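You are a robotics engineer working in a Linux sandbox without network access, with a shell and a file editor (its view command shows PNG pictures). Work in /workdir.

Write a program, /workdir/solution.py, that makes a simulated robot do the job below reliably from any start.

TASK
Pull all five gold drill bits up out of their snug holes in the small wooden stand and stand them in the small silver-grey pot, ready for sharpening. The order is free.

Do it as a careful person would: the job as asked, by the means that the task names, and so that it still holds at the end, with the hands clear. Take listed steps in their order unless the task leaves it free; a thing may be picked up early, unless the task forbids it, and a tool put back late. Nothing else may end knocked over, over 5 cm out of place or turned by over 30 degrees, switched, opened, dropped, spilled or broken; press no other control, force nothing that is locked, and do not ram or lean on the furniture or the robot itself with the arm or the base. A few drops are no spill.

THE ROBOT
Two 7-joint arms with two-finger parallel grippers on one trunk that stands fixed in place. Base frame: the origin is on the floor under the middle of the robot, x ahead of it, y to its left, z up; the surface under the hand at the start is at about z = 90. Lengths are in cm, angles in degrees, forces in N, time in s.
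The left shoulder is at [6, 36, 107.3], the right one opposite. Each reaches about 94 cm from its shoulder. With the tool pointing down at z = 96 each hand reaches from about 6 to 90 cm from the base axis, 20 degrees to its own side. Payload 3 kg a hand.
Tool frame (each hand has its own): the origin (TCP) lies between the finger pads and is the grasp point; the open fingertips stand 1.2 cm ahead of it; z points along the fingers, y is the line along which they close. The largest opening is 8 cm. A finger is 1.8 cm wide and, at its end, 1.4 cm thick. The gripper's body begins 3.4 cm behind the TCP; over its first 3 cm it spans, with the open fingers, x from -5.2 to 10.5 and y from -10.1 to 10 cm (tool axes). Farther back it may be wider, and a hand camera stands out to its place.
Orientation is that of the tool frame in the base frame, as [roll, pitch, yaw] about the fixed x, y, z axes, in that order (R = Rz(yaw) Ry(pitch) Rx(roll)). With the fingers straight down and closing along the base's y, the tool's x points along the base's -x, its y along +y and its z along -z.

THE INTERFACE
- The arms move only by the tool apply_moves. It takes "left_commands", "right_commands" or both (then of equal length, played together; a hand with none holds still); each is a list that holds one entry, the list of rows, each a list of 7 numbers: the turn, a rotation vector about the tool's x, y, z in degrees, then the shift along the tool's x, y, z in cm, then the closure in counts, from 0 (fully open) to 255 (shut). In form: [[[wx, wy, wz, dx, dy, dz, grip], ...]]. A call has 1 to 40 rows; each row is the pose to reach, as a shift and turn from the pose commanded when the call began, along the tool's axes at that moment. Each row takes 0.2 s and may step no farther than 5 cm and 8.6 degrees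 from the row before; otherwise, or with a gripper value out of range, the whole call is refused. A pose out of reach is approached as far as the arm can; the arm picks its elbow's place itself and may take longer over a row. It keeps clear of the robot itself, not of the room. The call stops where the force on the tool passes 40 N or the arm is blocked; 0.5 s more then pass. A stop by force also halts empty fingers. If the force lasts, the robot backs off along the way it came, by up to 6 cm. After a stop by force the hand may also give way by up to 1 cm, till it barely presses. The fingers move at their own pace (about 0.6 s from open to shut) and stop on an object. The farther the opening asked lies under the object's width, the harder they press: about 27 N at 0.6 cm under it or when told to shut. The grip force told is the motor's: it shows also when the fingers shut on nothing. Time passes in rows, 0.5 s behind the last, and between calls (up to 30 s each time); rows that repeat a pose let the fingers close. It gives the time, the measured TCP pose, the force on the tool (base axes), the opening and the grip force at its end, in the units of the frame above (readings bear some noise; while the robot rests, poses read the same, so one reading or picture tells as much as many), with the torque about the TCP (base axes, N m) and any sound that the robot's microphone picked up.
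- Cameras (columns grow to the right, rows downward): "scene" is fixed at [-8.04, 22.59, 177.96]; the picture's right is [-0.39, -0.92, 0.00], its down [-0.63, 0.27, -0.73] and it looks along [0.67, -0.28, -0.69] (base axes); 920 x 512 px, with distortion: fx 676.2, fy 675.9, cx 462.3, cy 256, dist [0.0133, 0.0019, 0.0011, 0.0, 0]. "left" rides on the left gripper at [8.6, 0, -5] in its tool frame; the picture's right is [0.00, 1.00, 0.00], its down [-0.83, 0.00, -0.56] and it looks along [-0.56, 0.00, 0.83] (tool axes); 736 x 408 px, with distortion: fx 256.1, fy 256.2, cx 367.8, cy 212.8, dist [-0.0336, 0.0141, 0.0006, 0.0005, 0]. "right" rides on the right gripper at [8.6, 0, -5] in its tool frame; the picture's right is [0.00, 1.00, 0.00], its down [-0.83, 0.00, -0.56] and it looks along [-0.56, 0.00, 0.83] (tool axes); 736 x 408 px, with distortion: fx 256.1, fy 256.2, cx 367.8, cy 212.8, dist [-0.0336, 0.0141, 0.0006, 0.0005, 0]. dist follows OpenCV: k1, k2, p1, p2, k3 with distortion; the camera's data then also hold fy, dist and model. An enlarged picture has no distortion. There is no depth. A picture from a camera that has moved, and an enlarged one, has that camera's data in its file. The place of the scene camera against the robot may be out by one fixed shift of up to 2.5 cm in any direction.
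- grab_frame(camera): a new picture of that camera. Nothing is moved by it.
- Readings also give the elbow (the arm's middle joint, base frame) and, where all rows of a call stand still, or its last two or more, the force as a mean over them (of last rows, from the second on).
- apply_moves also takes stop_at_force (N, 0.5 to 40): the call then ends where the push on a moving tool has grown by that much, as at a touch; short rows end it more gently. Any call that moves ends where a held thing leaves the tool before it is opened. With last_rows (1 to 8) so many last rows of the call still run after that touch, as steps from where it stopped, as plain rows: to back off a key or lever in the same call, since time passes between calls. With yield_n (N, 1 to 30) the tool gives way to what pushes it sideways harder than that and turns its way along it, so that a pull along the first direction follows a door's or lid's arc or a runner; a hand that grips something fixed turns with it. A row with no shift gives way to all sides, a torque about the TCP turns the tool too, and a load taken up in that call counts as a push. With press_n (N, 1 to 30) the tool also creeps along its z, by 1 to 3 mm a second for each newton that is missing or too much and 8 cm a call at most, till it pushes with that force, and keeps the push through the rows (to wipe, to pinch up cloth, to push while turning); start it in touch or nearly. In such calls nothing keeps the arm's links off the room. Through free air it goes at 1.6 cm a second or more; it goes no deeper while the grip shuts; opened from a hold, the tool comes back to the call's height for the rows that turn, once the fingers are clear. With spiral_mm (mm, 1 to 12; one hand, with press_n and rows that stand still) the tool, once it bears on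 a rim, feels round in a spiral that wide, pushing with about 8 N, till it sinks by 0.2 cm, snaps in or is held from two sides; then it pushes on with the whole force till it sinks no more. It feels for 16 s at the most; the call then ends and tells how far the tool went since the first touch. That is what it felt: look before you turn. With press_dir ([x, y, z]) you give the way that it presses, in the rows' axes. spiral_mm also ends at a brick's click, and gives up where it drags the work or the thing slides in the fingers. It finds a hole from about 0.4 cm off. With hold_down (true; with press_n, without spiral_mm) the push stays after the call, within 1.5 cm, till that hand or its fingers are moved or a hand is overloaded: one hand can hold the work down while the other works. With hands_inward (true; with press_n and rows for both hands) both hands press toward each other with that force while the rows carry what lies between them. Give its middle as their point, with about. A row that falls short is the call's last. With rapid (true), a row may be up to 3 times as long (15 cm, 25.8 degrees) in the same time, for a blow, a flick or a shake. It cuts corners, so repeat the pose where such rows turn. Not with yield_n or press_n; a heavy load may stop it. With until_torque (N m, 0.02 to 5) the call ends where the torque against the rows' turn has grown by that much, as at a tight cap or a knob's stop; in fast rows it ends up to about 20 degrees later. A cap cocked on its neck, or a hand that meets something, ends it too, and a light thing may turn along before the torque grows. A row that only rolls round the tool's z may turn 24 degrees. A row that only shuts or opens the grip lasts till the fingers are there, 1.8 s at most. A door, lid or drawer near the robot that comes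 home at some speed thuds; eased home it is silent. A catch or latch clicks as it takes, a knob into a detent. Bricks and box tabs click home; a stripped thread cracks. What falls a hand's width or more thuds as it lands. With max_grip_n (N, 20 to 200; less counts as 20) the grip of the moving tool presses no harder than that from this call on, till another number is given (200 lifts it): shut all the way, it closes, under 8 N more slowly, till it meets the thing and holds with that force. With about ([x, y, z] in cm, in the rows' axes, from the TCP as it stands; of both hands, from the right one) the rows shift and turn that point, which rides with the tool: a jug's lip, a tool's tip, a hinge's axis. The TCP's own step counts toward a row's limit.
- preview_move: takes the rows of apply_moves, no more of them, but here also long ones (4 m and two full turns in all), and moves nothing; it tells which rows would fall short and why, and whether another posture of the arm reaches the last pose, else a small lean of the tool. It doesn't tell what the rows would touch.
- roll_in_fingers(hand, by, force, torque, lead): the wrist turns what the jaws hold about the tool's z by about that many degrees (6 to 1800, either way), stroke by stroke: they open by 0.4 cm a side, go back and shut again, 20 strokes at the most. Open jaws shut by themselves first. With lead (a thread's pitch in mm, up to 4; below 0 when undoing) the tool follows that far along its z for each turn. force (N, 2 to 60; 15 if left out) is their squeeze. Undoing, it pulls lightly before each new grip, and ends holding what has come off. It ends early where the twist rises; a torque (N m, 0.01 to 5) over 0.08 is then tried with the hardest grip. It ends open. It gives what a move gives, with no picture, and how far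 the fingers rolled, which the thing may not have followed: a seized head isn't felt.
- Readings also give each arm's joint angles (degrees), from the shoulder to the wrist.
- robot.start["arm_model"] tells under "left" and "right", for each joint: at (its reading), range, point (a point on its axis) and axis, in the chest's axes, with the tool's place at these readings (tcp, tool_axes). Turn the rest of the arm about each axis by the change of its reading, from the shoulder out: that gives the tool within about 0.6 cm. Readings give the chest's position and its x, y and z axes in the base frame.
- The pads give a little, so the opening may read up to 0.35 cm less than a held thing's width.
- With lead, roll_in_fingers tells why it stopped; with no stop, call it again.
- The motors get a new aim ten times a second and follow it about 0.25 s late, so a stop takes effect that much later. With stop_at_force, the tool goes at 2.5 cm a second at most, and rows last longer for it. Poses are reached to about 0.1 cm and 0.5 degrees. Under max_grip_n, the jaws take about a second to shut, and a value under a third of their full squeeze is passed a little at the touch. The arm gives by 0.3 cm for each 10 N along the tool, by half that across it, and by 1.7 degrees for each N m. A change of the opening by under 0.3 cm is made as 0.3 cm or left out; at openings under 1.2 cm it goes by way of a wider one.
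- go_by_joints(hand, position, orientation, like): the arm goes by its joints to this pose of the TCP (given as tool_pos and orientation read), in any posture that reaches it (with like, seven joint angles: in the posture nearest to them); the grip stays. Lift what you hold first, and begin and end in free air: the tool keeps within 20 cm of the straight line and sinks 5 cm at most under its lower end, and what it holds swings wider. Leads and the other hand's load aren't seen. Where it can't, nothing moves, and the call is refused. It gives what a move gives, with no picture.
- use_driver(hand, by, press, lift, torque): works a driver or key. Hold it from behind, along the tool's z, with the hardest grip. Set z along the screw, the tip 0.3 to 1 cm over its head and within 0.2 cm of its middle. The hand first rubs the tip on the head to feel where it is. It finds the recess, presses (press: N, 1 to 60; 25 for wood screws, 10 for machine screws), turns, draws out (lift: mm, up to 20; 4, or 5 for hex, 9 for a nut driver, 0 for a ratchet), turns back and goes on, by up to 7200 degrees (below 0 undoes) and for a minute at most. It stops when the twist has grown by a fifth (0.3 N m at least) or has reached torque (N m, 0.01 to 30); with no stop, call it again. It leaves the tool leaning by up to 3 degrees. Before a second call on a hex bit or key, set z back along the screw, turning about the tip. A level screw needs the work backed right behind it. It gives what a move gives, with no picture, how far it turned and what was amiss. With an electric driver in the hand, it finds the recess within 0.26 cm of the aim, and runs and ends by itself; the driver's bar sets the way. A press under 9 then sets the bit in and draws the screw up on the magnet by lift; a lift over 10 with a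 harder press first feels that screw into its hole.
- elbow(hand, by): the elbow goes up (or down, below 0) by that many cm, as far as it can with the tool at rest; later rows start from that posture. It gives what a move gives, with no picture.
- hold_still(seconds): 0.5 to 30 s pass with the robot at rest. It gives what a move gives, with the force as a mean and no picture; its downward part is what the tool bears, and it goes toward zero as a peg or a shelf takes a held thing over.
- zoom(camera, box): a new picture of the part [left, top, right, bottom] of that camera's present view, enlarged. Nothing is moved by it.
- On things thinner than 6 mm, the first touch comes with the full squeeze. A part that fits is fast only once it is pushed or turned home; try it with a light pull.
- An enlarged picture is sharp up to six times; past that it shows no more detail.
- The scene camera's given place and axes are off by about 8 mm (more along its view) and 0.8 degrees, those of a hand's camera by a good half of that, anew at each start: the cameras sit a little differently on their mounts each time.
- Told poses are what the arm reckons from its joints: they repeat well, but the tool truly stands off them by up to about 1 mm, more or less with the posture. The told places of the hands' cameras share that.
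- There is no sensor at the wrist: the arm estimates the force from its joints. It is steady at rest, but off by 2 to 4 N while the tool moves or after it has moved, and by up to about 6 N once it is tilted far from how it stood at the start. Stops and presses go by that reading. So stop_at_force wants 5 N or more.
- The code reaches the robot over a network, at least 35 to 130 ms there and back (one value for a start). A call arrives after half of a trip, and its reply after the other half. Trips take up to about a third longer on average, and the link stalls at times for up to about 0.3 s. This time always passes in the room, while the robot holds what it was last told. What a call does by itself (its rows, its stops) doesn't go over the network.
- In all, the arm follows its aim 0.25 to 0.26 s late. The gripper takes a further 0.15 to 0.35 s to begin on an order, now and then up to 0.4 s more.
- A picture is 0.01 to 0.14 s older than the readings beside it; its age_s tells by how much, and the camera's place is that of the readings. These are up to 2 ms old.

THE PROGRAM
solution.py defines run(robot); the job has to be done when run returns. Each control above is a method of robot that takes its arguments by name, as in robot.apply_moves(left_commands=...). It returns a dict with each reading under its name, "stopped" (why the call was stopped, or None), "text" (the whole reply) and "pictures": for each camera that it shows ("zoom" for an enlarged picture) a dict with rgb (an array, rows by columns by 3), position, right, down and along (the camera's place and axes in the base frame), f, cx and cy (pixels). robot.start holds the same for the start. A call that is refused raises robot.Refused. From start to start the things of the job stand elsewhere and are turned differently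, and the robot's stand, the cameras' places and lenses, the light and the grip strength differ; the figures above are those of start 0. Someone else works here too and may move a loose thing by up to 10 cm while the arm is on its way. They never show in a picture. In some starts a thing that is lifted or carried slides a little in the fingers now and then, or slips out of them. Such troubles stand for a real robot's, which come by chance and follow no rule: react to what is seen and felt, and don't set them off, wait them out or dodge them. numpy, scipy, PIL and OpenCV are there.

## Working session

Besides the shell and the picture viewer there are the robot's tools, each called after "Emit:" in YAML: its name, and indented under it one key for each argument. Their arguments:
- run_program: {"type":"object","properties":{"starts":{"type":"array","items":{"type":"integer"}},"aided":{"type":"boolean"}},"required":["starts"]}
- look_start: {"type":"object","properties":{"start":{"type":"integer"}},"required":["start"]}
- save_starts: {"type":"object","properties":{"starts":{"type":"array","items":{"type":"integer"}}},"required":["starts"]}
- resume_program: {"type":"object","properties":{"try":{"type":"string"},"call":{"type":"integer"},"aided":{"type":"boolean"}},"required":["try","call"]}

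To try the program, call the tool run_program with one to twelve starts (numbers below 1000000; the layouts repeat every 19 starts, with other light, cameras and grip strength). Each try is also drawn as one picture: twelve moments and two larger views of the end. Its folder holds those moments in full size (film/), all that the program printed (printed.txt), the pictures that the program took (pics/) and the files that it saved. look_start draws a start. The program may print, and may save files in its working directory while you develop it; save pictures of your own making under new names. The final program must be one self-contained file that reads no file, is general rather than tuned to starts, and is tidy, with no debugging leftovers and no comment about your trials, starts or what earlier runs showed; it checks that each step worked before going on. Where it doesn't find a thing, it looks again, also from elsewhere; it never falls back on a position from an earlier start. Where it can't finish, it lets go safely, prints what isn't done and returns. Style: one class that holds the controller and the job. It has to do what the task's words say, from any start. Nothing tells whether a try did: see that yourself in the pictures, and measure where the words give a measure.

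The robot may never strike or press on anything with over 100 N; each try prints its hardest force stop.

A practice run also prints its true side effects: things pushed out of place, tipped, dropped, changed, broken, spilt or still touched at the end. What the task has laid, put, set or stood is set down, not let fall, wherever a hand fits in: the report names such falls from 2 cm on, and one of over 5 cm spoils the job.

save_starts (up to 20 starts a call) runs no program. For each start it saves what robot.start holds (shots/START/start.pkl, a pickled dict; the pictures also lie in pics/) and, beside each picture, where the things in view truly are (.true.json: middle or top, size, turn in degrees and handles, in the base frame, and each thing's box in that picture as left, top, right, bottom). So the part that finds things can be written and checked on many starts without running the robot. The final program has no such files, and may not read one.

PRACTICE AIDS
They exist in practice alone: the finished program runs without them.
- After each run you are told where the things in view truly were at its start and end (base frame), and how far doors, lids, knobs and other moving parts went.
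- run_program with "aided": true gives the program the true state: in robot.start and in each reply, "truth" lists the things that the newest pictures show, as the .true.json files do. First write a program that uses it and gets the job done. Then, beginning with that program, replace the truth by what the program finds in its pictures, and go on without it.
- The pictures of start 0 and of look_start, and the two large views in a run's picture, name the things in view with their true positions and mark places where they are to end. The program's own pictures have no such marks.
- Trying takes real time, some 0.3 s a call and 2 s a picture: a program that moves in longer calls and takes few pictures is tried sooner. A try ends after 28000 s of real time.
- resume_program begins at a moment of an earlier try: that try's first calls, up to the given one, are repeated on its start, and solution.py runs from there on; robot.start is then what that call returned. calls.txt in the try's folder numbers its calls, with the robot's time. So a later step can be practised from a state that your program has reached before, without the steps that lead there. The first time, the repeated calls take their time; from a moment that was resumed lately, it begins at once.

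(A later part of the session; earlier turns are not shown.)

Emit:
run_program:
  starts: [500,501,502,503,504,505,506,507,508,509,510,511]

```text
start 500: the program ran to its end; ended at 229 s after 128 calls; force stops 0; side effects: none; picture: runs/041_start500/film.png
truly, at the start (base frame, cm): drill bit middle [75.0, -22.0, 97.5], turned -90.0 degrees; brush pot middle [62.1, -12.0, 94.3], turned -162.0 degrees; drill bit middle [75.0, -19.0, 97.1], turned -90.0 degrees; drill bit middle [75.0, -16.0, 96.7], turned -90.0 degrees; drill bit middle [75.0, -13.0, 96.3], turned -90.0 degrees; drill bit middle [75.0, -10.0, 95.9], turned -90.0 degrees; chuck guard middle [42.4, -44.9, 127.3], turned to 0.0 degrees (shut 0.0, open 100.0); drill press chuck middle [45.0, -45.0, 125.9], turned to 0.0 degrees (shut 0.0, open 360.0); sisal buffing wheel middle [45.0, -6.0, 106.0], turned to 0.0 degrees (shut 0.0, open 360.0); cotton buffing wheel middle [45.0, 36.0, 106.0], turned to 0.0 degrees (shut 0.0, open 360.0); buffing machine switch middle [36.4, 15.0, 95.2], turned to -0.0 degrees (shut 0.0, open 50.0); plain steel plate middle [30.0, -17.0, 90.5], turned -94.0 degrees; compound box middle [70.0, 17.0, 92.0], turned -82.0 degrees; door knob middle [28.0, -5.0, 92.4], turned -90.0 degrees
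truly, at the end (base frame, cm): drill bit middle [61.2, -11.3, 97.1], turned -73.0 degrees; brush pot middle [62.1, -12.0, 94.3], turned -162.0 degrees; drill bit middle [62.5, -13.5, 96.7], turned 5.0 degrees; drill bit middle [60.7, -12.9, 96.3], turned -160.0 degrees; drill bit middle [62.8, -10.5, 95.9], turned -68.0 degrees; drill bit middle [63.8, -12.1, 95.5], turned -114.0 degrees; sisal buffing wheel middle [45.0, -6.0, 106.0], turned to 0.0 degrees (shut 0.0, open 360.0); cotton buffing wheel middle [45.0, 36.0, 106.0], turned to 0.0 degrees (shut 0.0, open 360.0); compound box middle [70.0, 17.0, 92.0], turned -82.0 degrees; door knob middle [28.0, -5.0, 92.4], turned -90.0 degrees
truly, parts that move: chuck guard turns from 0 (shut) to 100 (open) degrees: 0 at the start, 0 to 0 on the way, 0 at the end; drill press chuck turns from 0 (shut) to 360 (open) degrees: 0 at the start, 0 to 0 on the way, 0 at the end; sisal buffing wheel turns from 0 (shut) to 360 (open) degrees: 0 at the start, 0 to 0 on the way, 0 at the end; cotton buffing wheel turns from 0 (shut) to 360 (open) degrees: 0 at the start, 0 to 0 on the way, 0 at the end; buffing machine switch turns from 0 (shut) to 50 (open) degrees: -0 at the start, -0 to -0 on the way, -0 at the end; wire wheel turns from 0 (shut) to 360 (open) degrees: 0 at the start, 0 to 0 on the way, 0 at the end
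Done: all five bits stand in the pot.

start 501: the program ran to its end; ended at 271 s after 149 calls; force stops 0; side effects: none; picture: runs/041_start501/film.png
truly, at the start (base frame, cm): drill bit middle [75.0, 8.0, 97.5], turned -90.0 degrees; brush pot middle [46.8, 13.7, 94.3], turned 53.0 degrees; drill bit middle [75.0, 11.0, 97.1], turned -90.0 degrees; drill bit middle [75.0, 14.0, 96.7], turned -90.0 degrees; drill bit middle [75.0, 17.0, 96.3], turned -90.0 degrees; drill bit middle [75.0, 20.0, 95.9], turned -90.0 degrees; chuck guard middle [42.4, -14.9, 127.3], turned to 0.0 degrees (shut 0.0, open 100.0); drill press chuck middle [45.0, -15.0, 125.9], turned to 0.0 degrees (shut 0.0, open 360.0); sisal buffing wheel middle [45.0, 24.0, 106.0], turned to 0.0 degrees (shut 0.0, open 360.0); cotton buffing wheel middle [45.0, 66.0, 106.0], turned to 0.0 degrees (shut 0.0, open 360.0); buffing machine switch middle [36.4, 45.0, 95.2], turned to -0.0 degrees (shut 0.0, open 50.0); compound box middle [70.0, 47.0, 92.0], turned -82.0 degrees; plain steel plate middle [30.0, 13.0, 90.5], turned -94.0 degrees
truly, at the end (base frame, cm): drill bit middle [45.9, 14.9, 97.1], turned 125.0 degrees; brush pot middle [46.8, 13.7, 94.3], turned 53.0 degrees; drill bit middle [46.3, 12.1, 96.7], turned -109.0 degrees; drill bit middle [48.1, 14.4, 96.3], turned -101.0 degrees; drill bit middle [45.1, 13.9, 95.9], turned -102.0 degrees; drill bit middle [48.2, 12.6, 95.5], turned -103.0 degrees; sisal buffing wheel middle [45.0, 24.0, 106.0], turned to 0.0 degrees (shut 0.0, open 360.0); tapper crank middle [43.0, -62.5, 120.0], turned to 0.0 degrees (shut 0.0, open 360.0); tapper slider middle [42.0, -58.0, 115.6], slid to 0.04 (shut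 0.0, open 4.1); tapper spindle middle [43.0, -58.0, 115.1], slid to 0.0 (shut 0.0, open 1.2); drill press chuck middle [45.0, -15.0, 125.9], turned to 0.0 degrees (shut 0.0, open 360.0); chuck guard middle [42.4, -14.9, 127.3], turned to 0.0 degrees (shut 0.0, open 100.0)
truly, parts that move: chuck guard turns from 0 (shut) to 100 (open) degrees: 0 at the start, 0 to 0 on the way, 0 at the end; drill press chuck turns from 0 (shut) to 360 (open) degrees: 0 at the start, 0 to 0 on the way, 0 at the end; sisal buffing wheel turns from 0 (shut) to 360 (open) degrees: 0 at the start, 0 to 0 on the way, 0 at the end; cotton buffing wheel turns from 0 (shut) to 360 (open) degrees: 0 at the start, 0 to 0 on the way, 0 at the end; buffing machine switch turns from 0 (shut) to 50 (open) degrees: -0 at the start, -0 to -0 on the way, -0 at the end; tapper crank turns from 0 (shut) to 360 (open) degrees: 0 at the start, 0 to 0 on the way, 0 at the end; tapper slider slides from 0 (shut) to 41 (open) mm: 0.4 at the start, 0.4 to 0.4 on the way, 0.4 at the end; tapper spindle slides from 0 (shut) to 12 (open) mm: 0 at the start, 0 to 0 on the way, 0 at the end
Trouble: a bit slipped out of the fingers
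Done: all five bits stand in the pot.

start 502: the program ran to its end; ended at 324 s after 184 calls; force stops 0; side effects: none; picture: runs/041_start502/film.png
truly, at the start (base frame, cm): drill bit middle [75.0, 18.0, 97.5], turned -90.0 degrees; brush pot middle [47.3, 20.5, 94.3], turned -78.0 degrees; drill bit middle [75.0, 21.0, 97.1], turned -90.0 degrees; drill bit middle [75.0, 24.0, 96.7], turned -90.0 degrees; drill bit middle [75.0, 27.0, 96.3], turned -90.0 degrees; drill bit middle [75.0, 30.0, 95.9], turned -90.0 degrees; tapper crank middle [43.0, -52.5, 120.0], turned to 0.0 degrees (shut 0.0, open 360.0); tapper spindle middle [43.0, -48.0, 115.1], slid to 0.0 (shut 0.0, open 1.2); tapper slider middle [42.0, -48.0, 115.6], slid to 0.04 (shut 0.0, open 4.1); sisal buffing wheel middle [45.0, 34.0, 106.0], turned to 0.0 degrees (shut 0.0, open 360.0); aluminum strip middle [67.8, -70.6, 90.1], turned -10.0 degrees; aluminum strip middle [39.5, -73.0, 90.1], turned -90.0 degrees; second strip end middle [66.5, -78.0, 90.1], turned to 0.0 degrees (shut 0.0, open 130.0); drill press speed dial middle [50.0, 2.5, 143.0], turned to 0.0 degrees (shut 0.0, open 120.0); spray can middle [83.0, -37.0, 100.0], turned -90.0 degrees; strip end middle [32.0, -73.0, 90.1], turned to 0.0 degrees (shut 0.0, open 130.0)
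truly, at the end (base frame, cm): drill bit middle [47.8, 21.8, 97.1], turned -105.0 degrees; brush pot middle [47.3, 20.5, 94.3], turned -78.0 degrees; drill bit middle [47.1, 19.0, 96.7], turned -16.0 degrees; drill bit middle [46.3, 21.3, 96.0], turned 120.0 degrees; drill bit middle [45.8, 20.1, 95.9], turned -50.0 degrees; drill bit middle [48.8, 19.6, 95.5], turned -145.0 degrees; tapper crank middle [42.9, -52.5, 120.0], turned to 0.9 degrees (shut 0.0, open 360.0); tapper spindle middle [43.0, -48.0, 115.1], slid to 0.0 (shut 0.0, open 1.2); tapper slider middle [42.0, -48.0, 115.6], slid to 0.04 (shut 0.0, open 4.1); sisal buffing wheel middle [45.0, 34.0, 106.0], turned to 0.0 degrees (shut 0.0, open 360.0); aluminum strip middle [67.8, -70.6, 90.1], turned -10.0 degrees; drill press speed dial middle [50.0, 2.5, 143.0], turned to 0.0 degrees (shut 0.0, open 120.0); aluminum strip middle [39.5, -73.0, 90.1], turned -90.0 degrees; second strip end middle [66.5, -78.0, 90.1], turned to 0.0 degrees (shut 0.0, open 130.0); drill press chuck middle [45.0, -5.0, 125.9], turned to 0.0 degrees (shut 0.0, open 360.0); chuck guard middle [42.4, -4.9, 127.3], turned to 0.0 degrees (shut 0.0, open 100.0)
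truly, parts that move: tapper crank turns from 0 (shut) to 360 (open) degrees: 0 at the start, 0 to 0.9 on the way, 0.9 at the end; tapper spindle slides from 0 (shut) to 12 (open) mm: 0 at the start, 0 to 0 on the way, 0 at the end; tapper slider slides from 0 (shut) to 41 (open) mm: 0.4 at the start, 0.4 to 0.4 on the way, 0.4 at the end; sisal buffing wheel turns from 0 (shut) to 360 (open) degrees: 0 at the start, 0 to 0 on the way, 0 at the end; second strip end turns from 0 (shut) to 130 (open) degrees: 0 at the start, 0 to 0 on the way, 0 at the end; drill press speed dial turns from 0 (shut) to 120 (open) degrees: 0 at the start, 0 to 0 on the way, 0 at the end; strip end turns from 0 (shut) to 130 (open) degrees: 0 at the start, 0 to 0 on the way, 0 at the end; drill press chuck turns from 0 (shut) to 360 (open) degrees: 0 at the start, 0 to 0 on the way, 0 at the end
Trouble: a bit slipped out of the fingers
Trouble: a bit slipped out of the fingers
Done: all five bits stand in the pot.

start 503: the program ran to its end; ended at 246 s after 135 calls; force stops 0; side effects: none; picture: runs/041_start503/film.png
truly, at the start (base frame, cm): drill bit middle [80.0, 23.0, 97.5], turned -90.0 degrees; brush pot middle [42.8, 22.3, 94.3], turned 82.0 degrees; drill bit middle [80.0, 26.0, 97.1], turned -90.0 degrees; drill bit middle [80.0, 29.0, 96.7], turned -90.0 degrees; drill bit middle [80.0, 32.0, 96.3], turned -90.0 degrees; drill bit middle [80.0, 35.0, 95.9], turned -90.0 degrees; chuck guard middle [47.4, 0.1, 127.3], turned to 0.0 degrees (shut 0.0, open 100.0); drill press chuck middle [50.0, 0.0, 125.9], turned to 0.0 degrees (shut 0.0, open 360.0); drill press quill middle [50.0, 0.0, 136.0], slid to -0.0 (shut -0.1, open 6.2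); sisal buffing wheel middle [50.0, 39.0, 106.0], turned to 0.0 degrees (shut 0.0, open 360.0); door knob middle [33.0, 40.0, 92.4], turned -90.0 degrees; buffing machine switch middle [41.4, 60.0, 95.2], turned to -0.0 degrees (shut 0.0, open 50.0); plain steel plate middle [35.0, 28.0, 90.5], turned -94.0 degrees; cotton buffing wheel middle [50.0, 81.0, 106.0], turned to 0.0 degrees (shut 0.0, open 360.0)
truly, at the end (base frame, cm): drill bit middle [42.3, 23.7, 97.1], turned -115.0 degrees; brush pot middle [42.8, 22.3, 94.3], turned 82.0 degrees; drill bit middle [41.4, 21.8, 96.7], turned -34.0 degrees; drill bit middle [42.5, 20.7, 96.3], turned -122.0 degrees; drill bit middle [43.7, 23.6, 95.9], turned -72.0 degrees; drill bit middle [44.3, 21.7, 95.5], turned -103.0 degrees; sisal buffing wheel middle [50.0, 39.0, 106.0], turned to 0.0 degrees (shut 0.0, open 360.0); drill press chuck middle [50.0, 0.0, 125.9], turned to 0.0 degrees (shut 0.0, open 360.0); chuck guard middle [47.4, 0.1, 127.3], turned to 0.0 degrees (shut 0.0, open 100.0); drill press quill middle [50.0, 0.0, 136.0], slid to -0.0 (shut -0.1, open 6.2); tapper slider middle [47.0, -43.0, 115.6], slid to 0.04 (shut 0.0, open 4.1); tapper spindle middle [48.0, -43.0, 115.1], slid to 0.0 (shut 0.0, open 1.2); tapper crank middle [48.0, -47.5, 120.0], turned to 0.0 degrees (shut 0.0, open 360.0); plain steel plate middle [35.0, 28.0, 90.5], turned -94.0 degrees; door knob middle [33.0, 40.0, 92.4], turned -90.0 degrees
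truly, parts that move: chuck guard turns from 0 (shut) to 100 (open) degrees: 0 at the start, 0 to 0 on the way, 0 at the end; drill press chuck turns from 0 (shut) to 360 (open) degrees: 0 at the start, 0 to 0 on the way, 0 at the end; drill press quill slides from -1 (shut) to 62 (open) mm: -0 at the start, -0 to -0 on the way, -0 at the end; sisal buffing wheel turns from 0 (shut) to 360 (open) degrees: 0 at the start, 0 to 0 on the way, 0 at the end; buffing machine switch turns from 0 (shut) to 50 (open) degrees: -0 at the start, -0 to -0 on the way, -0 at the end; cotton buffing wheel turns from 0 (shut) to 360 (open) degrees: 0 at the start, 0 to 0 on the way, 0 at the end; tapper slider slides from 0 (shut) to 41 (open) mm: 0.4 at the start, 0.4 to 0.4 on the way, 0.4 at the end; tapper crank turns from 0 (shut) to 360 (open) degrees: 0 at the start, 0 to 0 on the way, 0 at the end
Done: all five bits stand in the pot.

start 504: the program ran to its end; ended at 509 s after 259 calls; force stops 0; side effects: none; picture: runs/041_start504/film.png
truly, at the start (base frame, cm): drill bit middle [75.7, 65.8, 97.5], turned -45.0 degrees; brush pot middle [52.3, 25.7, 94.3], turned 132.0 degrees; drill bit middle [73.5, 67.9, 97.1], turned -45.0 degrees; drill bit middle [71.4, 70.0, 96.7], turned -45.0 degrees; drill bit middle [69.3, 72.1, 96.3], turned -45.0 degrees; drill bit middle [67.2, 74.2, 95.9], turned -45.0 degrees; sisal buffing wheel middle [43.1, 55.9, 106.0], turned to 0.0 degrees (shut 0.0, open 360.0); chuck guard middle [68.8, 26.5, 127.3], turned to 0.0 degrees (shut 0.0, open 100.0); drill press switch middle [65.3, 22.9, 144.2], turned to -0.0 degrees (shut 0.0, open 50.0); drill press chuck middle [70.7, 28.3, 125.9], turned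 to 0.0 degrees (shut 0.0, open 360.0); drill press quill middle [70.7, 28.3, 136.0], slid to -0.0 (shut -0.1, open 6.2); door knob middle [30.4, 44.5, 92.4], turned -45.0 degrees; plain steel plate middle [40.3, 37.5, 90.5], turned -48.0 degrees; drill press speed dial middle [69.0, 37.1, 143.0], turned to 0.0 degrees (shut 0.0, open 120.0)
truly, at the end (base frame, cm): drill bit middle [52.7, 27.1, 97.1], turned -20.0 degrees; brush pot middle [52.3, 25.7, 94.3], turned 132.0 degrees; drill bit middle [52.3, 24.4, 96.7], turned -22.0 degrees; drill bit middle [53.7, 25.6, 96.3], turned -80.0 degrees; drill bit middle [51.0, 26.7, 95.9], turned -128.0 degrees; drill bit middle [50.8, 25.1, 95.5], turned -11.0 degrees; chuck guard middle [68.8, 26.5, 127.3], turned to 0.0 degrees (shut 0.0, open 100.0); drill press chuck middle [70.7, 28.3, 125.9], turned to 0.0 degrees (shut 0.0, open 360.0); drill press speed dial middle [69.0, 37.1, 143.0], turned to 0.0 degrees (shut 0.0, open 120.0); drill press switch middle [65.3, 22.9, 144.2], turned to -0.0 degrees (shut 0.0, open 50.0); sisal buffing wheel middle [43.1, 55.9, 106.0], turned to 0.0 degrees (shut 0.0, open 360.0); plain steel plate middle [40.3, 37.5, 90.5], turned -48.0 degrees; door knob middle [30.4, 44.5, 92.4], turned -45.0 degrees
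truly, parts that move: sisal buffing wheel turns from 0 (shut) to 360 (open) degrees: 0 at the start, 0 to 0 on the way, 0 at the end; chuck guard turns from 0 (shut) to 100 (open) degrees: 0 at the start, 0 to 0 on the way, 0 at the end; drill press switch turns from 0 (shut) to 50 (open) degrees: -0 at the start, -0 to -0 on the way, -0 at the end; drill press chuck turns from 0 (shut) to 360 (open) degrees: 0 at the start, 0 to 0 on the way, 0 at the end; drill press quill slides from -1 (shut) to 62 (open) mm: -0 at the start, -0 to -0 on the way, -0 at the end; drill press speed dial turns from 0 (shut) to 120 (open) degrees: 0 at the start, 0 to 0 on the way, 0 at the end; buffing machine switch turns from 0 (shut) to 50 (open) degrees: -0 at the start, -0 to -0 on the way, -0 at the end
Trouble: a bit slipped out of the fingers
Trouble: a bit had to be set down for a better grip
Trouble: a bit slipped out of the fingers
Trouble: a bit slipped out of the fingers
Done: all five bits stand in the pot.

start 505: the program ran to its end; ended at 270 s after 142 calls; force stops 0; side effects: none; picture: runs/041_start505/film.png
truly, at the start (base frame, cm): drill bit middle [75.0, 18.0, 97.5], turned -90.0 degrees; brush pot middle [27.8, 13.5, 94.3], turned -89.0 degrees; drill bit middle [75.0, 21.0, 97.1], turned -90.0 degrees; drill bit middle [75.0, 24.0, 96.7], turned -90.0 degrees; drill bit middle [75.0, 27.0, 96.3], turned -90.0 degrees; drill bit middle [75.0, 30.0, 95.9], turned -90.0 degrees; sisal buffing wheel middle [45.0, 34.0, 106.0], turned to 0.0 degrees (shut 0.0, open 360.0); spray can middle [83.0, -37.0, 100.0], turned -90.0 degrees; oil bottle middle [75.0, -27.0, 98.5], turned -90.0 degrees; tapper spindle middle [43.0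, -48.0, 115.1], slid to 0.0 (shut 0.0, open 1.2); tapper slider middle [42.0, -48.0, 115.6], slid to 0.04 (shut 0.0, open 4.1); tapper crank middle [43.0, -52.5, 120.0], turned to 0.0 degrees (shut 0.0, open 360.0); buffing machine switch middle [36.4, 55.0, 95.2], turned to -0.0 degrees (shut 0.0, open 50.0); door knob middle [28.0, 35.0, 92.4], turned -90.0 degrees; drill press speed dial middle [50.0, 2.5, 143.0], turned to 0.0 degrees (shut 0.0, open 120.0); plain steel plate middle [30.0, 23.0, 90.5], turned -93.0 degrees
truly, at the end (base frame, cm): drill bit middle [27.7, 15.1, 97.1], turned -151.0 degrees; brush pot middle [27.8, 13.5, 94.3], turned -89.0 degrees; drill bit middle [26.2, 13.7, 96.7], turned -38.0 degrees; drill bit middle [29.1, 14.2, 96.3], turned -98.0 degrees; drill bit middle [27.3, 12.1, 95.9], turned 5.0 degrees; drill bit middle [28.9, 12.5, 95.5], turned -72.0 degrees; spray can middle [83.0, -37.0, 100.0], turned -90.0 degrees; oil bottle middle [75.0, -27.0, 98.5], turned -90.0 degrees; sisal buffing wheel middle [45.0, 34.0, 106.0], turned to 0.0 degrees (shut 0.0, open 360.0); drill press chuck middle [45.0, -5.0, 125.9], turned to 0.0 degrees (shut 0.0, open 360.0); chuck guard middle [42.4, -4.9, 127.3], turned to 0.0 degrees (shut 0.0, open 100.0); drill press speed dial middle [50.0, 2.5, 143.0], turned to 0.0 degrees (shut 0.0, open 120.0); tapper spindle middle [43.0, -48.0, 115.1], slid to 0.0 (shut 0.0, open 1.2); tapper slider middle [42.0, -48.0, 115.6], slid to 0.04 (shut 0.0, open 4.1); tapper crank middle [43.0, -52.5, 120.0], turned to 0.0 degrees (shut 0.0, open 360.0); drill press switch middle [37.4, -5.0, 144.2], turned to -0.0 degrees (shut 0.0, open 50.0)
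truly, parts that move: sisal buffing wheel turns from 0 (shut) to 360 (open) degrees: 0 at the start, 0 to 0 on the way, 0 at the end; tapper spindle slides from 0 (shut) to 12 (open) mm: 0 at the start, 0 to 0 on the way, 0 at the end; tapper slider slides from 0 (shut) to 41 (open) mm: 0.4 at the start, 0.4 to 0.4 on the way, 0.4 at the end; tapper crank turns from 0 (shut) to 360 (open) degrees: 0 at the start, 0 to 0 on the way, 0 at the end; buffing machine switch turns from 0 (shut) to 50 (open) degrees: -0 at the start, -0 to -0 on the way, -0 at the end; drill press speed dial turns from 0 (shut) to 120 (open) degrees: 0 at the start, 0 to 0 on the way, 0 at the end; chuck guard turns from 0 (shut) to 100 (open) degrees: 0 at the start, 0 to 0 on the way, 0 at the end; drill press quill slides from -1 (shut) to 62 (open) mm: -0 at the start, -0 to -0 on the way, -0 at the end
Done: all five bits stand in the pot.

start 506: the program ran to its end; ended at 309 s after 173 calls; force stops 0; side effects: none; picture: runs/041_start506/film.png
truly, at the start (base frame, cm): drill bit middle [-2.0, -105.0, 97.5], turned 180.0 degrees; brush pot middle [21.6, -80.5, 94.3], turned -165.0 degrees; drill bit middle [1.0, -105.0, 97.1], turned 180.0 degrees; drill bit middle [4.0, -105.0, 96.7], turned 180.0 degrees; drill bit middle [7.0, -105.0, 96.3], turned 180.0 degrees; drill bit middle [10.0, -105.0, 95.9], turned 180.0 degrees; sisal buffing wheel middle [14.0, -75.0, 106.0], turned to 0.0 degrees (shut 0.0, open 360.0); drill press chuck middle [-25.0, -75.0, 125.9], turned to 0.0 degrees (shut 0.0, open 360.0); chuck guard middle [-25.0, -72.4, 127.3], turned to 0.0 degrees (shut 0.0, open 100.0); drill press quill middle [-25.0, -75.0, 136.0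], slid to -0.0 (shut -0.1, open 6.2); door knob middle [15.0, -58.0, 92.4], turned 180.0 degrees; plain steel plate middle [3.0, -60.0, 90.5], turned 176.0 degrees; drill press switch middle [-25.0, -67.4, 144.2], turned to -0.0 degrees (shut 0.0, open 50.0)
truly, at the end (base frame, cm): drill bit middle [21.4, -82.1, 96.9], turned -169.0 degrees; brush pot middle [21.6, -80.5, 94.3], turned -165.0 degrees; drill bit middle [20.5, -80.1, 96.3], turned 113.0 degrees; drill bit middle [22.5, -79.4, 96.0], turned 101.0 degrees; drill bit middle [22.0, -81.5, 95.6], turned 6.0 degrees; drill bit middle [22.7, -80.7, 95.2], turned 94.0 degrees; sisal buffing wheel middle [14.0, -75.0, 106.0], turned to 0.0 degrees (shut 0.0, open 360.0); compound box middle [37.0, -100.0, 92.0], turned -172.0 degrees; buffing machine switch middle [35.0, -66.4, 95.2], turned to -0.0 degrees (shut 0.0, open 50.0); fluid bottle middle [6.7, -108.3, 161.0], turned 177.0 degrees; door knob middle [15.0, -58.0, 92.4], turned 180.0 degrees
truly, parts that move: sisal buffing wheel turns from 0 (shut) to 360 (open) degrees: 0 at the start, 0 to 0 on the way, 0 at the end; drill press chuck turns from 0 (shut) to 360 (open) degrees: 0 at the start, 0 to 0 on the way, 0 at the end; chuck guard turns from 0 (shut) to 100 (open) degrees: 0 at the start, 0 to 0 on the way, 0 at the end; drill press quill slides from -1 (shut) to 62 (open) mm: -0 at the start, -0 to -0 on the way, -0 at the end; drill press switch turns from 0 (shut) to 50 (open) degrees: -0 at the start, -0 to -0 on the way, -0 at the end; cotton buffing wheel turns from 0 (shut) to 360 (open) degrees: 0 at the start, 0 to 0 on the way, 0 at the end; buffing machine switch turns from 0 (shut) to 50 (open) degrees: -0 at the start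, -0 to -0 on the way, -0 at the end
Done: all five bits stand in the pot.

start 507: the program ran to its end; ended at 324 s after 175 calls; force stops 0; side effects: none; picture: runs/041_start507/film.png
truly, at the start (base frame, cm): drill bit middle [75.6, 58.7, 97.5], turned -45.0 degrees; brush pot middle [42.3, 43.8, 94.3], turned -82.0 degrees; drill bit middle [73.5, 60.8, 97.1], turned -45.0 degrees; drill bit middle [71.4, 63.0, 96.7], turned -45.0 degrees; drill bit middle [69.3, 65.1, 96.3], turned -45.0 degrees; drill bit middle [67.1, 67.2, 95.9], turned -45.0 degrees; drill press switch middle [65.3, 15.8, 144.2], turned to -0.0 degrees (shut 0.0, open 50.0); chuck guard middle [68.8, 19.4, 127.3], turned to 0.0 degrees (shut 0.0, open 100.0); sisal buffing wheel middle [43.1, 48.8, 106.0], turned to 0.0 degrees (shut 0.0, open 360.0); drill press chuck middle [70.7, 21.2, 125.9], turned to 0.0 degrees (shut 0.0, open 360.0); drill press quill middle [70.7, 21.2, 136.0], slid to -0.0 (shut -0.1, open 6.2); drill press feed lever middle [77.9, 13.8, 148.7], turned to -0.0 degrees (shut 0.0, open 80.0); door knob middle [30.4, 37.5, 92.4], turned -45.0 degrees; buffing machine switch middle [22.2, 57.5, 95.2], turned to -0.0 degrees (shut 0.0, open 50.0); plain steel plate middle [40.3, 30.4, 90.5], turned -48.0 degrees
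truly, at the end (base frame, cm): drill bit middle [41.1, 42.3, 97.1], turned 145.0 degrees; brush pot middle [42.3, 43.8, 94.3], turned -82.0 degrees; drill bit middle [43.1, 42.6, 96.5], turned 140.0 degrees; drill bit middle [43.7, 43.2, 96.1], turned 160.0 degrees; drill bit middle [41.9, 43.1, 95.5], turned 116.0 degrees; drill bit middle [42.9, 42.1, 95.5], turned 88.0 degrees; sisal buffing wheel middle [43.1, 48.8, 106.0], turned to 0.0 degrees (shut 0.0, open 360.0); drill press chuck middle [70.7, 21.2, 125.9], turned to 0.0 degrees (shut 0.0, open 360.0); chuck guard middle [68.8, 19.4, 127.3], turned to 0.0 degrees (shut 0.0, open 100.0); drill press quill middle [70.7, 21.2, 136.0], slid to -0.0 (shut -0.1, open 6.2); plain steel plate middle [40.3, 30.4, 90.5], turned -48.0 degrees; drill press switch middle [65.3, 15.8, 144.2], turned to -0.0 degrees (shut 0.0, open 50.0); door knob middle [30.4, 37.5, 92.4], turned -45.0 degrees; buffing machine switch middle [22.2, 57.5, 95.2], turned to -0.0 degrees (shut 0.0, open 50.0)
truly, parts that move: drill press switch turns from 0 (shut) to 50 (open) degrees: -0 at the start, -0 to -0 on the way, -0 at the end; chuck guard turns from 0 (shut) to 100 (open) degrees: 0 at the start, 0 to 0 on the way, 0 at the end; sisal buffing wheel turns from 0 (shut) to 360 (open) degrees: 0 at the start, 0 to 0 on the way, 0 at the end; drill press chuck turns from 0 (shut) to 360 (open) degrees: 0 at the start, 0 to 0 on the way, 0 at the end; drill press quill slides from -1 (shut) to 62 (open) mm: -0 at the start, -0 to -0 on the way, -0 at the end; drill press feed lever turns from 0 (shut) to 80 (open) degrees: -0 at the start, -0 to -0 on the way, -0 at the end; buffing machine switch turns from 0 (shut) to 50 (open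) degrees: -0 at the start, -0 to -0 on the way, -0 at the end
Done: all five bits stand in the pot.

start 508: the program ran to its end; ended at 278 s after 156 calls; force stops 0; side effects: none; picture: runs/041_start508/film.png
truly, at the start (base frame, cm): drill bit middle [75.0, -22.0, 97.5], turned -90.0 degrees; brush pot middle [50.8, 1.6, 94.3], turned -51.0 degrees; drill bit middle [75.0, -19.0, 97.1], turned -90.0 degrees; drill bit middle [75.0, -16.0, 96.7], turned -90.0 degrees; drill bit middle [75.0, -13.0, 96.3], turned -90.0 degrees; drill bit middle [75.0, -10.0, 95.9], turned -90.0 degrees; chuck guard middle [42.4, -44.9, 127.3], turned to 0.0 degrees (shut 0.0, open 100.0); drill press chuck middle [45.0, -45.0, 125.9], turned to 0.0 degrees (shut 0.0, open 360.0); drill press quill middle [45.0, -45.0, 136.0], slid to -0.0 (shut -0.1, open 6.2); cotton buffing wheel middle [45.0, 36.0, 106.0], turned to 0.0 degrees (shut 0.0, open 360.0); sisal buffing wheel middle [45.0, -6.0, 106.0], turned to 0.0 degrees (shut 0.0, open 360.0); buffing machine switch middle [36.4, 15.0, 95.2], turned to -0.0 degrees (shut 0.0, open 50.0); compound box middle [70.0, 17.0, 92.0], turned -82.0 degrees; plain steel plate middle [30.0, -17.0, 90.5], turned -93.0 degrees; door knob middle [28.0, -5.0, 92.4], turned -90.0 degrees; tape roll middle [81.0, 12.6, 154.2], turned -90.0 degrees
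truly, at the end (base frame, cm): drill bit middle [51.2, 3.3, 97.0], turned -33.0 degrees; brush pot middle [50.8, 1.6, 94.3], turned -51.0 degrees; drill bit middle [52.0, 0.7, 96.4], turned -92.0 degrees; drill bit middle [51.7, 2.6, 96.3], turned -177.0 degrees; drill bit middle [52.3, 1.2, 95.8], turned 176.0 degrees; drill bit middle [51.7, 1.9, 95.3], turned -67.0 degrees; cotton buffing wheel middle [45.0, 36.0, 106.0], turned to 0.0 degrees (shut 0.0, open 360.0); sisal buffing wheel middle [45.0, -6.0, 106.0], turned to 0.0 degrees (shut 0.0, open 360.0); tape roll middle [81.0, 12.6, 154.2], turned -90.0 degrees; compound box middle [70.0, 17.0, 92.0], turned -82.0 degrees; shop rag middle [73.0, 45.0, 90.3], its own corners [[65.4, 50.4, 90.1], [65.4, 49.8, 90.3], [65.8, 49.9, 90.4], [66.1, 50.3, 90.6]], 27% lying open
truly, parts that move: chuck guard turns from 0 (shut) to 100 (open) degrees: 0 at the start, 0 to 0 on the way, 0 at the end; drill press chuck turns from 0 (shut) to 360 (open) degrees: 0 at the start, 0 to 0 on the way, 0 at the end; drill press quill slides from -1 (shut) to 62 (open) mm: -0 at the start, -0 to -0 on the way, -0 at the end; cotton buffing wheel turns from 0 (shut) to 360 (open) degrees: 0 at the start, 0 to 0 on the way, 0 at the end; sisal buffing wheel turns from 0 (shut) to 360 (open) degrees: 0 at the start, 0 to 0 on the way, 0 at the end; buffing machine switch turns from 0 (shut) to 50 (open) degrees: -0 at the start, -0 to -0 on the way, -0 at the end; wire wheel turns from 0 (shut) to 360 (open) degrees: 0 at the start, 0 to 0 on the way, 0 at the end
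Done: all five bits stand in the pot.

start 509: the program ran to its end; ended at 350 s after 194 calls; force stops 0; side effects: none; picture: runs/041_start509/film.png
truly, at the start (base frame, cm): drill bit middle [54.4, 79.9, 97.5], turned -45.0 degrees; brush pot middle [17.4, 69.4, 94.3], turned 105.0 degrees; drill bit middle [52.3, 82.0, 97.1], turned -45.0 degrees; drill bit middle [50.2, 84.2, 96.7], turned -45.0 degrees; drill bit middle [48.0, 86.3, 96.3], turned -45.0 degrees; drill bit middle [45.9, 88.4, 95.9], turned -45.0 degrees; chuck guard middle [47.6, 40.6, 127.3], turned to 0.0 degrees (shut 0.0, open 100.0); drill press chuck middle [49.5, 42.4, 125.9], turned to 0.0 degrees (shut 0.0, open 360.0); tapper slider middle [77.8, 10.0, 115.6], slid to 0.04 (shut 0.0, open 4.1); tapper crank middle [81.7, 7.5, 120.0], turned to 0.0 degrees (shut 0.0, open 360.0); sisal buffing wheel middle [21.9, 70.0, 106.0], turned to 0.0 degrees (shut 0.0, open 360.0); drilled steel plate middle [54.4, 14.9, 90.5], turned -48.0 degrees; plain steel plate middle [19.1, 51.6, 90.5], turned -48.0 degrees; door knob middle [9.2, 58.7, 92.4], turned -45.0 degrees
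truly, at the end (base frame, cm): drill bit middle [15.9, 70.2, 97.0], turned -45.0 degrees; brush pot middle [17.4, 69.4, 94.3], turned 105.0 degrees; drill bit middle [16.4, 68.8, 96.3], turned -35.0 degrees; drill bit middle [15.8, 69.4, 96.2], turned 116.0 degrees; drill bit middle [16.6, 68.1, 95.8], turned -37.0 degrees; drill bit middle [17.1, 67.9, 95.4], turned -46.0 degrees; sisal buffing wheel middle [21.9, 70.0, 106.0], turned to 0.0 degrees (shut 0.0, open 360.0); tapper slider middle [77.8, 10.0, 115.6], slid to 0.04 (shut 0.0, open 4.1); buffing machine switch middle [0.9, 78.7, 95.2], turned to -0.0 degrees (shut 0.0, open 50.0); tapper crank middle [81.7, 7.5, 120.0], turned to 0.0 degrees (shut 0.0, open 360.0); drilled steel plate middle [54.4, 14.9, 90.5], turned -48.0 degrees; chuck guard middle [47.6, 40.6, 127.3], turned to 0.0 degrees (shut 0.0, open 100.0); drill press chuck middle [49.5, 42.4, 125.9], turned to 0.0 degrees (shut 0.0, open 360.0); compound box middle [23.3, 104.0, 92.0], turned -37.0 degrees; drill press quill middle [49.5, 42.4, 136.0], slid to -0.0 (shut -0.1, open 6.2); door knob middle [9.2, 58.7, 92.4], turned -45.0 degrees
truly, parts that move: chuck guard turns from 0 (shut) to 100 (open) degrees: 0 at the start, 0 to 0 on the way, 0 at the end; drill press chuck turns from 0 (shut) to 360 (open) degrees: 0 at the start, 0 to 0 on the way, 0 at the end; tapper slider slides from 0 (shut) to 41 (open) mm: 0.4 at the start, 0.4 to 0.4 on the way, 0.4 at the end; tapper crank turns from 0 (shut) to 360 (open) degrees: 0 at the start, 0 to 0 on the way, 0 at the end; sisal buffing wheel turns from 0 (shut) to 360 (open) degrees: 0 at the start, 0 to 0 on the way, 0 at the end; tapper spindle slides from 0 (shut) to 12 (open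) mm: 0 at the start, 0 to 0 on the way, 0 at the end; drill press quill slides from -1 (shut) to 62 (open) mm: -0 at the start, -0 to -0 on the way, -0 at the end; buffing machine switch turns from 0 (shut) to 50 (open) degrees: -0 at the start, -0 to -0 on the way, -0 at the end
Done: all five bits stand in the pot.

start 510: the program ran to its end; ended at 243 s after 132 calls; force stops 0; side effects: none; picture: runs/041_start510/film.png
truly, at the start (base frame, cm): drill bit middle [75.0, 8.0, 97.5], turned -90.0 degrees; brush pot middle [43.9, 3.1, 94.3], turned -145.0 degrees; drill bit middle [75.0, 11.0, 97.1], turned -90.0 degrees; drill bit middle [75.0, 14.0, 96.7], turned -90.0 degrees; drill bit middle [75.0, 17.0, 96.3], turned -90.0 degrees; drill bit middle [75.0, 20.0, 95.9], turned -90.0 degrees; tapper slider middle [42.0, -58.0, 115.6], slid to 0.04 (shut 0.0, open 4.1); tapper spindle middle [43.0, -58.0, 115.1], slid to 0.0 (shut 0.0, open 1.2); tapper crank middle [43.0, -62.5, 120.0], turned to 0.0 degrees (shut 0.0, open 360.0); sisal buffing wheel middle [45.0, 24.0, 106.0], turned to 0.0 degrees (shut 0.0, open 360.0); drilled steel plate middle [29.0, -38.0, 90.5], turned -93.0 degrees; buffing machine switch middle [36.4, 45.0, 95.2], turned to -0.0 degrees (shut 0.0, open 50.0); door knob middle [28.0, 25.0, 92.4], turned -90.0 degrees; drill press speed dial middle [50.0, -7.5, 143.0], turned to 0.0 degrees (shut 0.0, open 120.0); chuck guard middle [42.4, -14.9, 127.3], turned to 0.0 degrees (shut 0.0, open 100.0); drill press chuck middle [45.0, -15.0, 125.9], turned to 0.0 degrees (shut 0.0, open 360.0)
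truly, at the end (base frame, cm): drill bit middle [43.5, 1.9, 97.1], turned -127.0 degrees; brush pot middle [43.9, 3.1, 94.3], turned -145.0 degrees; drill bit middle [43.5, 4.4, 96.7], turned -94.0 degrees; drill bit middle [45.2, 2.4, 96.3], turned -69.0 degrees; drill bit middle [42.3, 3.0, 95.9], turned -113.0 degrees; drill bit middle [44.8, 4.1, 95.5], turned -112.0 degrees; tapper slider middle [42.0, -58.0, 115.6], slid to 0.04 (shut 0.0, open 4.1); tapper spindle middle [43.0, -58.0, 115.1], slid to 0.0 (shut 0.0, open 1.2); tapper crank middle [43.0, -62.5, 120.0], turned to 0.0 degrees (shut 0.0, open 360.0); drill press quill middle [45.0, -15.0, 136.0], slid to -0.0 (shut -0.1, open 6.2); drill press chuck middle [45.0, -15.0, 125.9], turned to 0.0 degrees (shut 0.0, open 360.0); chuck guard middle [42.4, -14.9, 127.3], turned to 0.0 degrees (shut 0.0, open 100.0); sisal buffing wheel middle [45.0, 24.0, 106.0], turned to 0.0 degrees (shut 0.0, open 360.0); drilled steel plate middle [29.0, -38.0, 90.5], turned -93.0 degrees; fluid bottle middle [78.3, 16.7, 161.0], turned -93.0 degrees; tape roll middle [81.1, 28.4, 154.2], turned -89.0 degrees
truly, parts that move: tapper slider slides from 0 (shut) to 41 (open) mm: 0.4 at the start, 0.4 to 0.4 on the way, 0.4 at the end; tapper spindle slides from 0 (shut) to 12 (open) mm: 0 at the start, 0 to 0 on the way, 0 at the end; tapper crank turns from 0 (shut) to 360 (open) degrees: 0 at the start, 0 to 0 on the way, 0 at the end; sisal buffing wheel turns from 0 (shut) to 360 (open) degrees: 0 at the start, 0 to 0 on the way, 0 at the end; buffing machine switch turns from 0 (shut) to 50 (open) degrees: -0 at the start, -0 to -0 on the way, -0 at the end; drill press speed dial turns from 0 (shut) to 120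 (open) degrees: 0 at the start, 0 to 0 on the way, 0 at the end; chuck guard turns from 0 (shut) to 100 (open) degrees: 0 at the start, 0 to 0 on the way, 0 at the end; drill press chuck turns from 0 (shut) to 360 (open) degrees: 0 at the start, 0 to 0 on the way, 0 at the end
Done: all five bits stand in the pot.

start 511: the program ran to its end; ended at 352 s after 211 calls; force stops 0; side effects: none; picture: runs/041_start511/film.png
truly, at the start (base frame, cm): drill bit middle [58.7, -82.7, 97.5], turned -135.0 degrees; brush pot middle [42.2, -72.3, 94.3], turned -118.0 degrees; drill bit middle [60.8, -80.6, 97.1], turned -135.0 degrees; drill bit middle [63.0, -78.5, 96.7], turned -135.0 degrees; drill bit middle [65.1, -76.4, 96.3], turned -135.0 degrees; drill bit middle [67.2, -74.2, 95.9], turned -135.0 degrees; sisal buffing wheel middle [48.8, -50.2, 106.0], turned to 0.0 degrees (shut 0.0, open 360.0); door knob middle [37.5, -37.5, 92.4], turned -135.0 degrees; plain steel plate middle [30.4, -47.4, 90.5], turned -138.0 degrees; buffing machine switch middle [57.5, -29.2, 95.2], turned to -0.0 degrees (shut 0.0, open 50.0); cotton buffing wheel middle [78.5, -20.5, 106.0], turned to 0.0 degrees (shut 0.0, open 360.0); chuck guard middle [19.4, -75.9, 127.3], turned to 0.0 degrees (shut 0.0, open 100.0); drill press speed dial middle [30.0, -76.0, 143.0], turned to 0.0 degrees (shut 0.0, open 120.0); drill press chuck middle [21.2, -77.8, 125.9], turned to 0.0 degrees (shut 0.0, open 360.0); hex bar middle [73.5, -2.8, 90.9], turned -137.0 degrees; drill press quill middle [21.2, -77.8, 136.0], slid to -0.0 (shut -0.1, open 6.2)
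truly, at the end (base frame, cm): drill bit middle [43.1, -71.1, 97.1], turned -148.0 degrees; brush pot middle [42.2, -72.3, 94.3], turned -118.0 degrees; drill bit middle [41.0, -73.2, 96.7], turned -129.0 degrees; drill bit middle [40.7, -71.8, 96.3], turned -136.0 degrees; drill bit middle [42.1, -70.8, 95.9], turned -144.0 degrees; drill bit middle [42.5, -73.4, 95.2], turned -125.0 degrees; sisal buffing wheel middle [48.8, -50.2, 106.0], turned to 0.0 degrees (shut 0.0, open 360.0); drill press speed dial middle [30.0, -76.0, 143.0], turned to 0.0 degrees (shut 0.0, open 120.0); cotton buffing wheel middle [78.5, -20.5, 106.0], turned to 0.0 degrees (shut 0.0, open 360.0); drill press chuck middle [21.2, -77.8, 125.9], turned to 0.0 degrees (shut 0.0, open 360.0); chuck guard middle [19.4, -75.9, 127.3], turned to 0.0 degrees (shut 0.0, open 100.0); drill press quill middle [21.2, -77.8, 136.0], slid to -0.0 (shut -0.1, open 6.2); buffing machine switch middle [57.5, -29.2, 95.2], turned to -0.0 degrees (shut 0.0, open 50.0); hex bar middle [73.5, -2.8, 90.9], turned -137.0 degrees; drill press switch middle [15.8, -72.4, 144.2], turned to -0.0 degrees (shut 0.0, open 50.0); door knob middle [37.5, -37.5, 92.4], turned -135.0 degrees
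truly, parts that move: sisal buffing wheel turns from 0 (shut) to 360 (open) degrees: 0 at the start, 0 to 0 on the way, 0 at the end; buffing machine switch turns from 0 (shut) to 50 (open) degrees: -0 at the start, -0 to -0 on the way, -0 at the end; cotton buffing wheel turns from 0 (shut) to 360 (open) degrees: 0 at the start, 0 to 0 on the way, 0 at the end; chuck guard turns from 0 (shut) to 100 (open) degrees: 0 at the start, 0 to 0 on the way, 0 at the end; drill press speed dial turns from 0 (shut) to 120 (open) degrees: 0 at the start, 0 to 0 on the way, 0 at the end; drill press chuck turns from 0 (shut) to 360 (open) degrees: 0 at the start, 0 to 0 on the way, 0 at the end; drill press quill slides from -1 (shut) to 62 (open) mm: -0 at the start, -0 to -0 on the way, -0 at the end; drill press switch turns from 0 (shut) to 50 (open) degrees: -0 at the start, -0 to -0 on the way, -0 at the end
Trouble: a bit slipped out of the fingers
Trouble: a bit slipped out of the fingers
Trouble: a bit slipped out of the fingers
Done: all five bits stand in the pot.
```

```bash
cd /workdir && head -30 runs/041_start502/calls.txt | cut -c1-220; grep -c right runs/041_start502/calls.txt; grep -n right runs/041_start502/calls.txt | head; ls runs/041_start502; grep -l -i -E "leant|lean" runs/041_*/calls.txt; grep -i -E "thud|stopped" runs/041_*/calls.txt | cut -c1-200
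```

```text
1 5.5 s apply_moves
2 7.4 s go_by_joints
3 9.0 s go_by_joints
4 9.1 s grab_frame
5 12.0 s go_by_joints
6 13.7 s go_by_joints
7 13.8 s grab_frame
8 16.7 s go_by_joints
9 16.8 s grab_frame
10 20.2 s go_by_joints
11 20.3 s grab_frame
12 22.0 s grab_frame
13 25.0 s go_by_joints
14 25.1 s grab_frame
15 26.9 s go_by_joints
16 28.4 s go_by_joints
17 28.5 s grab_frame
18 31.0 s apply_moves
19 32.5 s go_by_joints
20 34.0 s go_by_joints
21 37.6 s apply_moves
22 39.2 s apply_moves
23 40.5 s apply_moves
24 41.9 s apply_moves
25 44.3 s go_by_joints
26 46.3 s go_by_joints
27 46.4 s grab_frame
28 48.1 s go_by_joints
29 48.2 s grab_frame
30 50.8 s apply_moves
0
calls.txt
film
film.png
pics
printed.txt
solution.py
```

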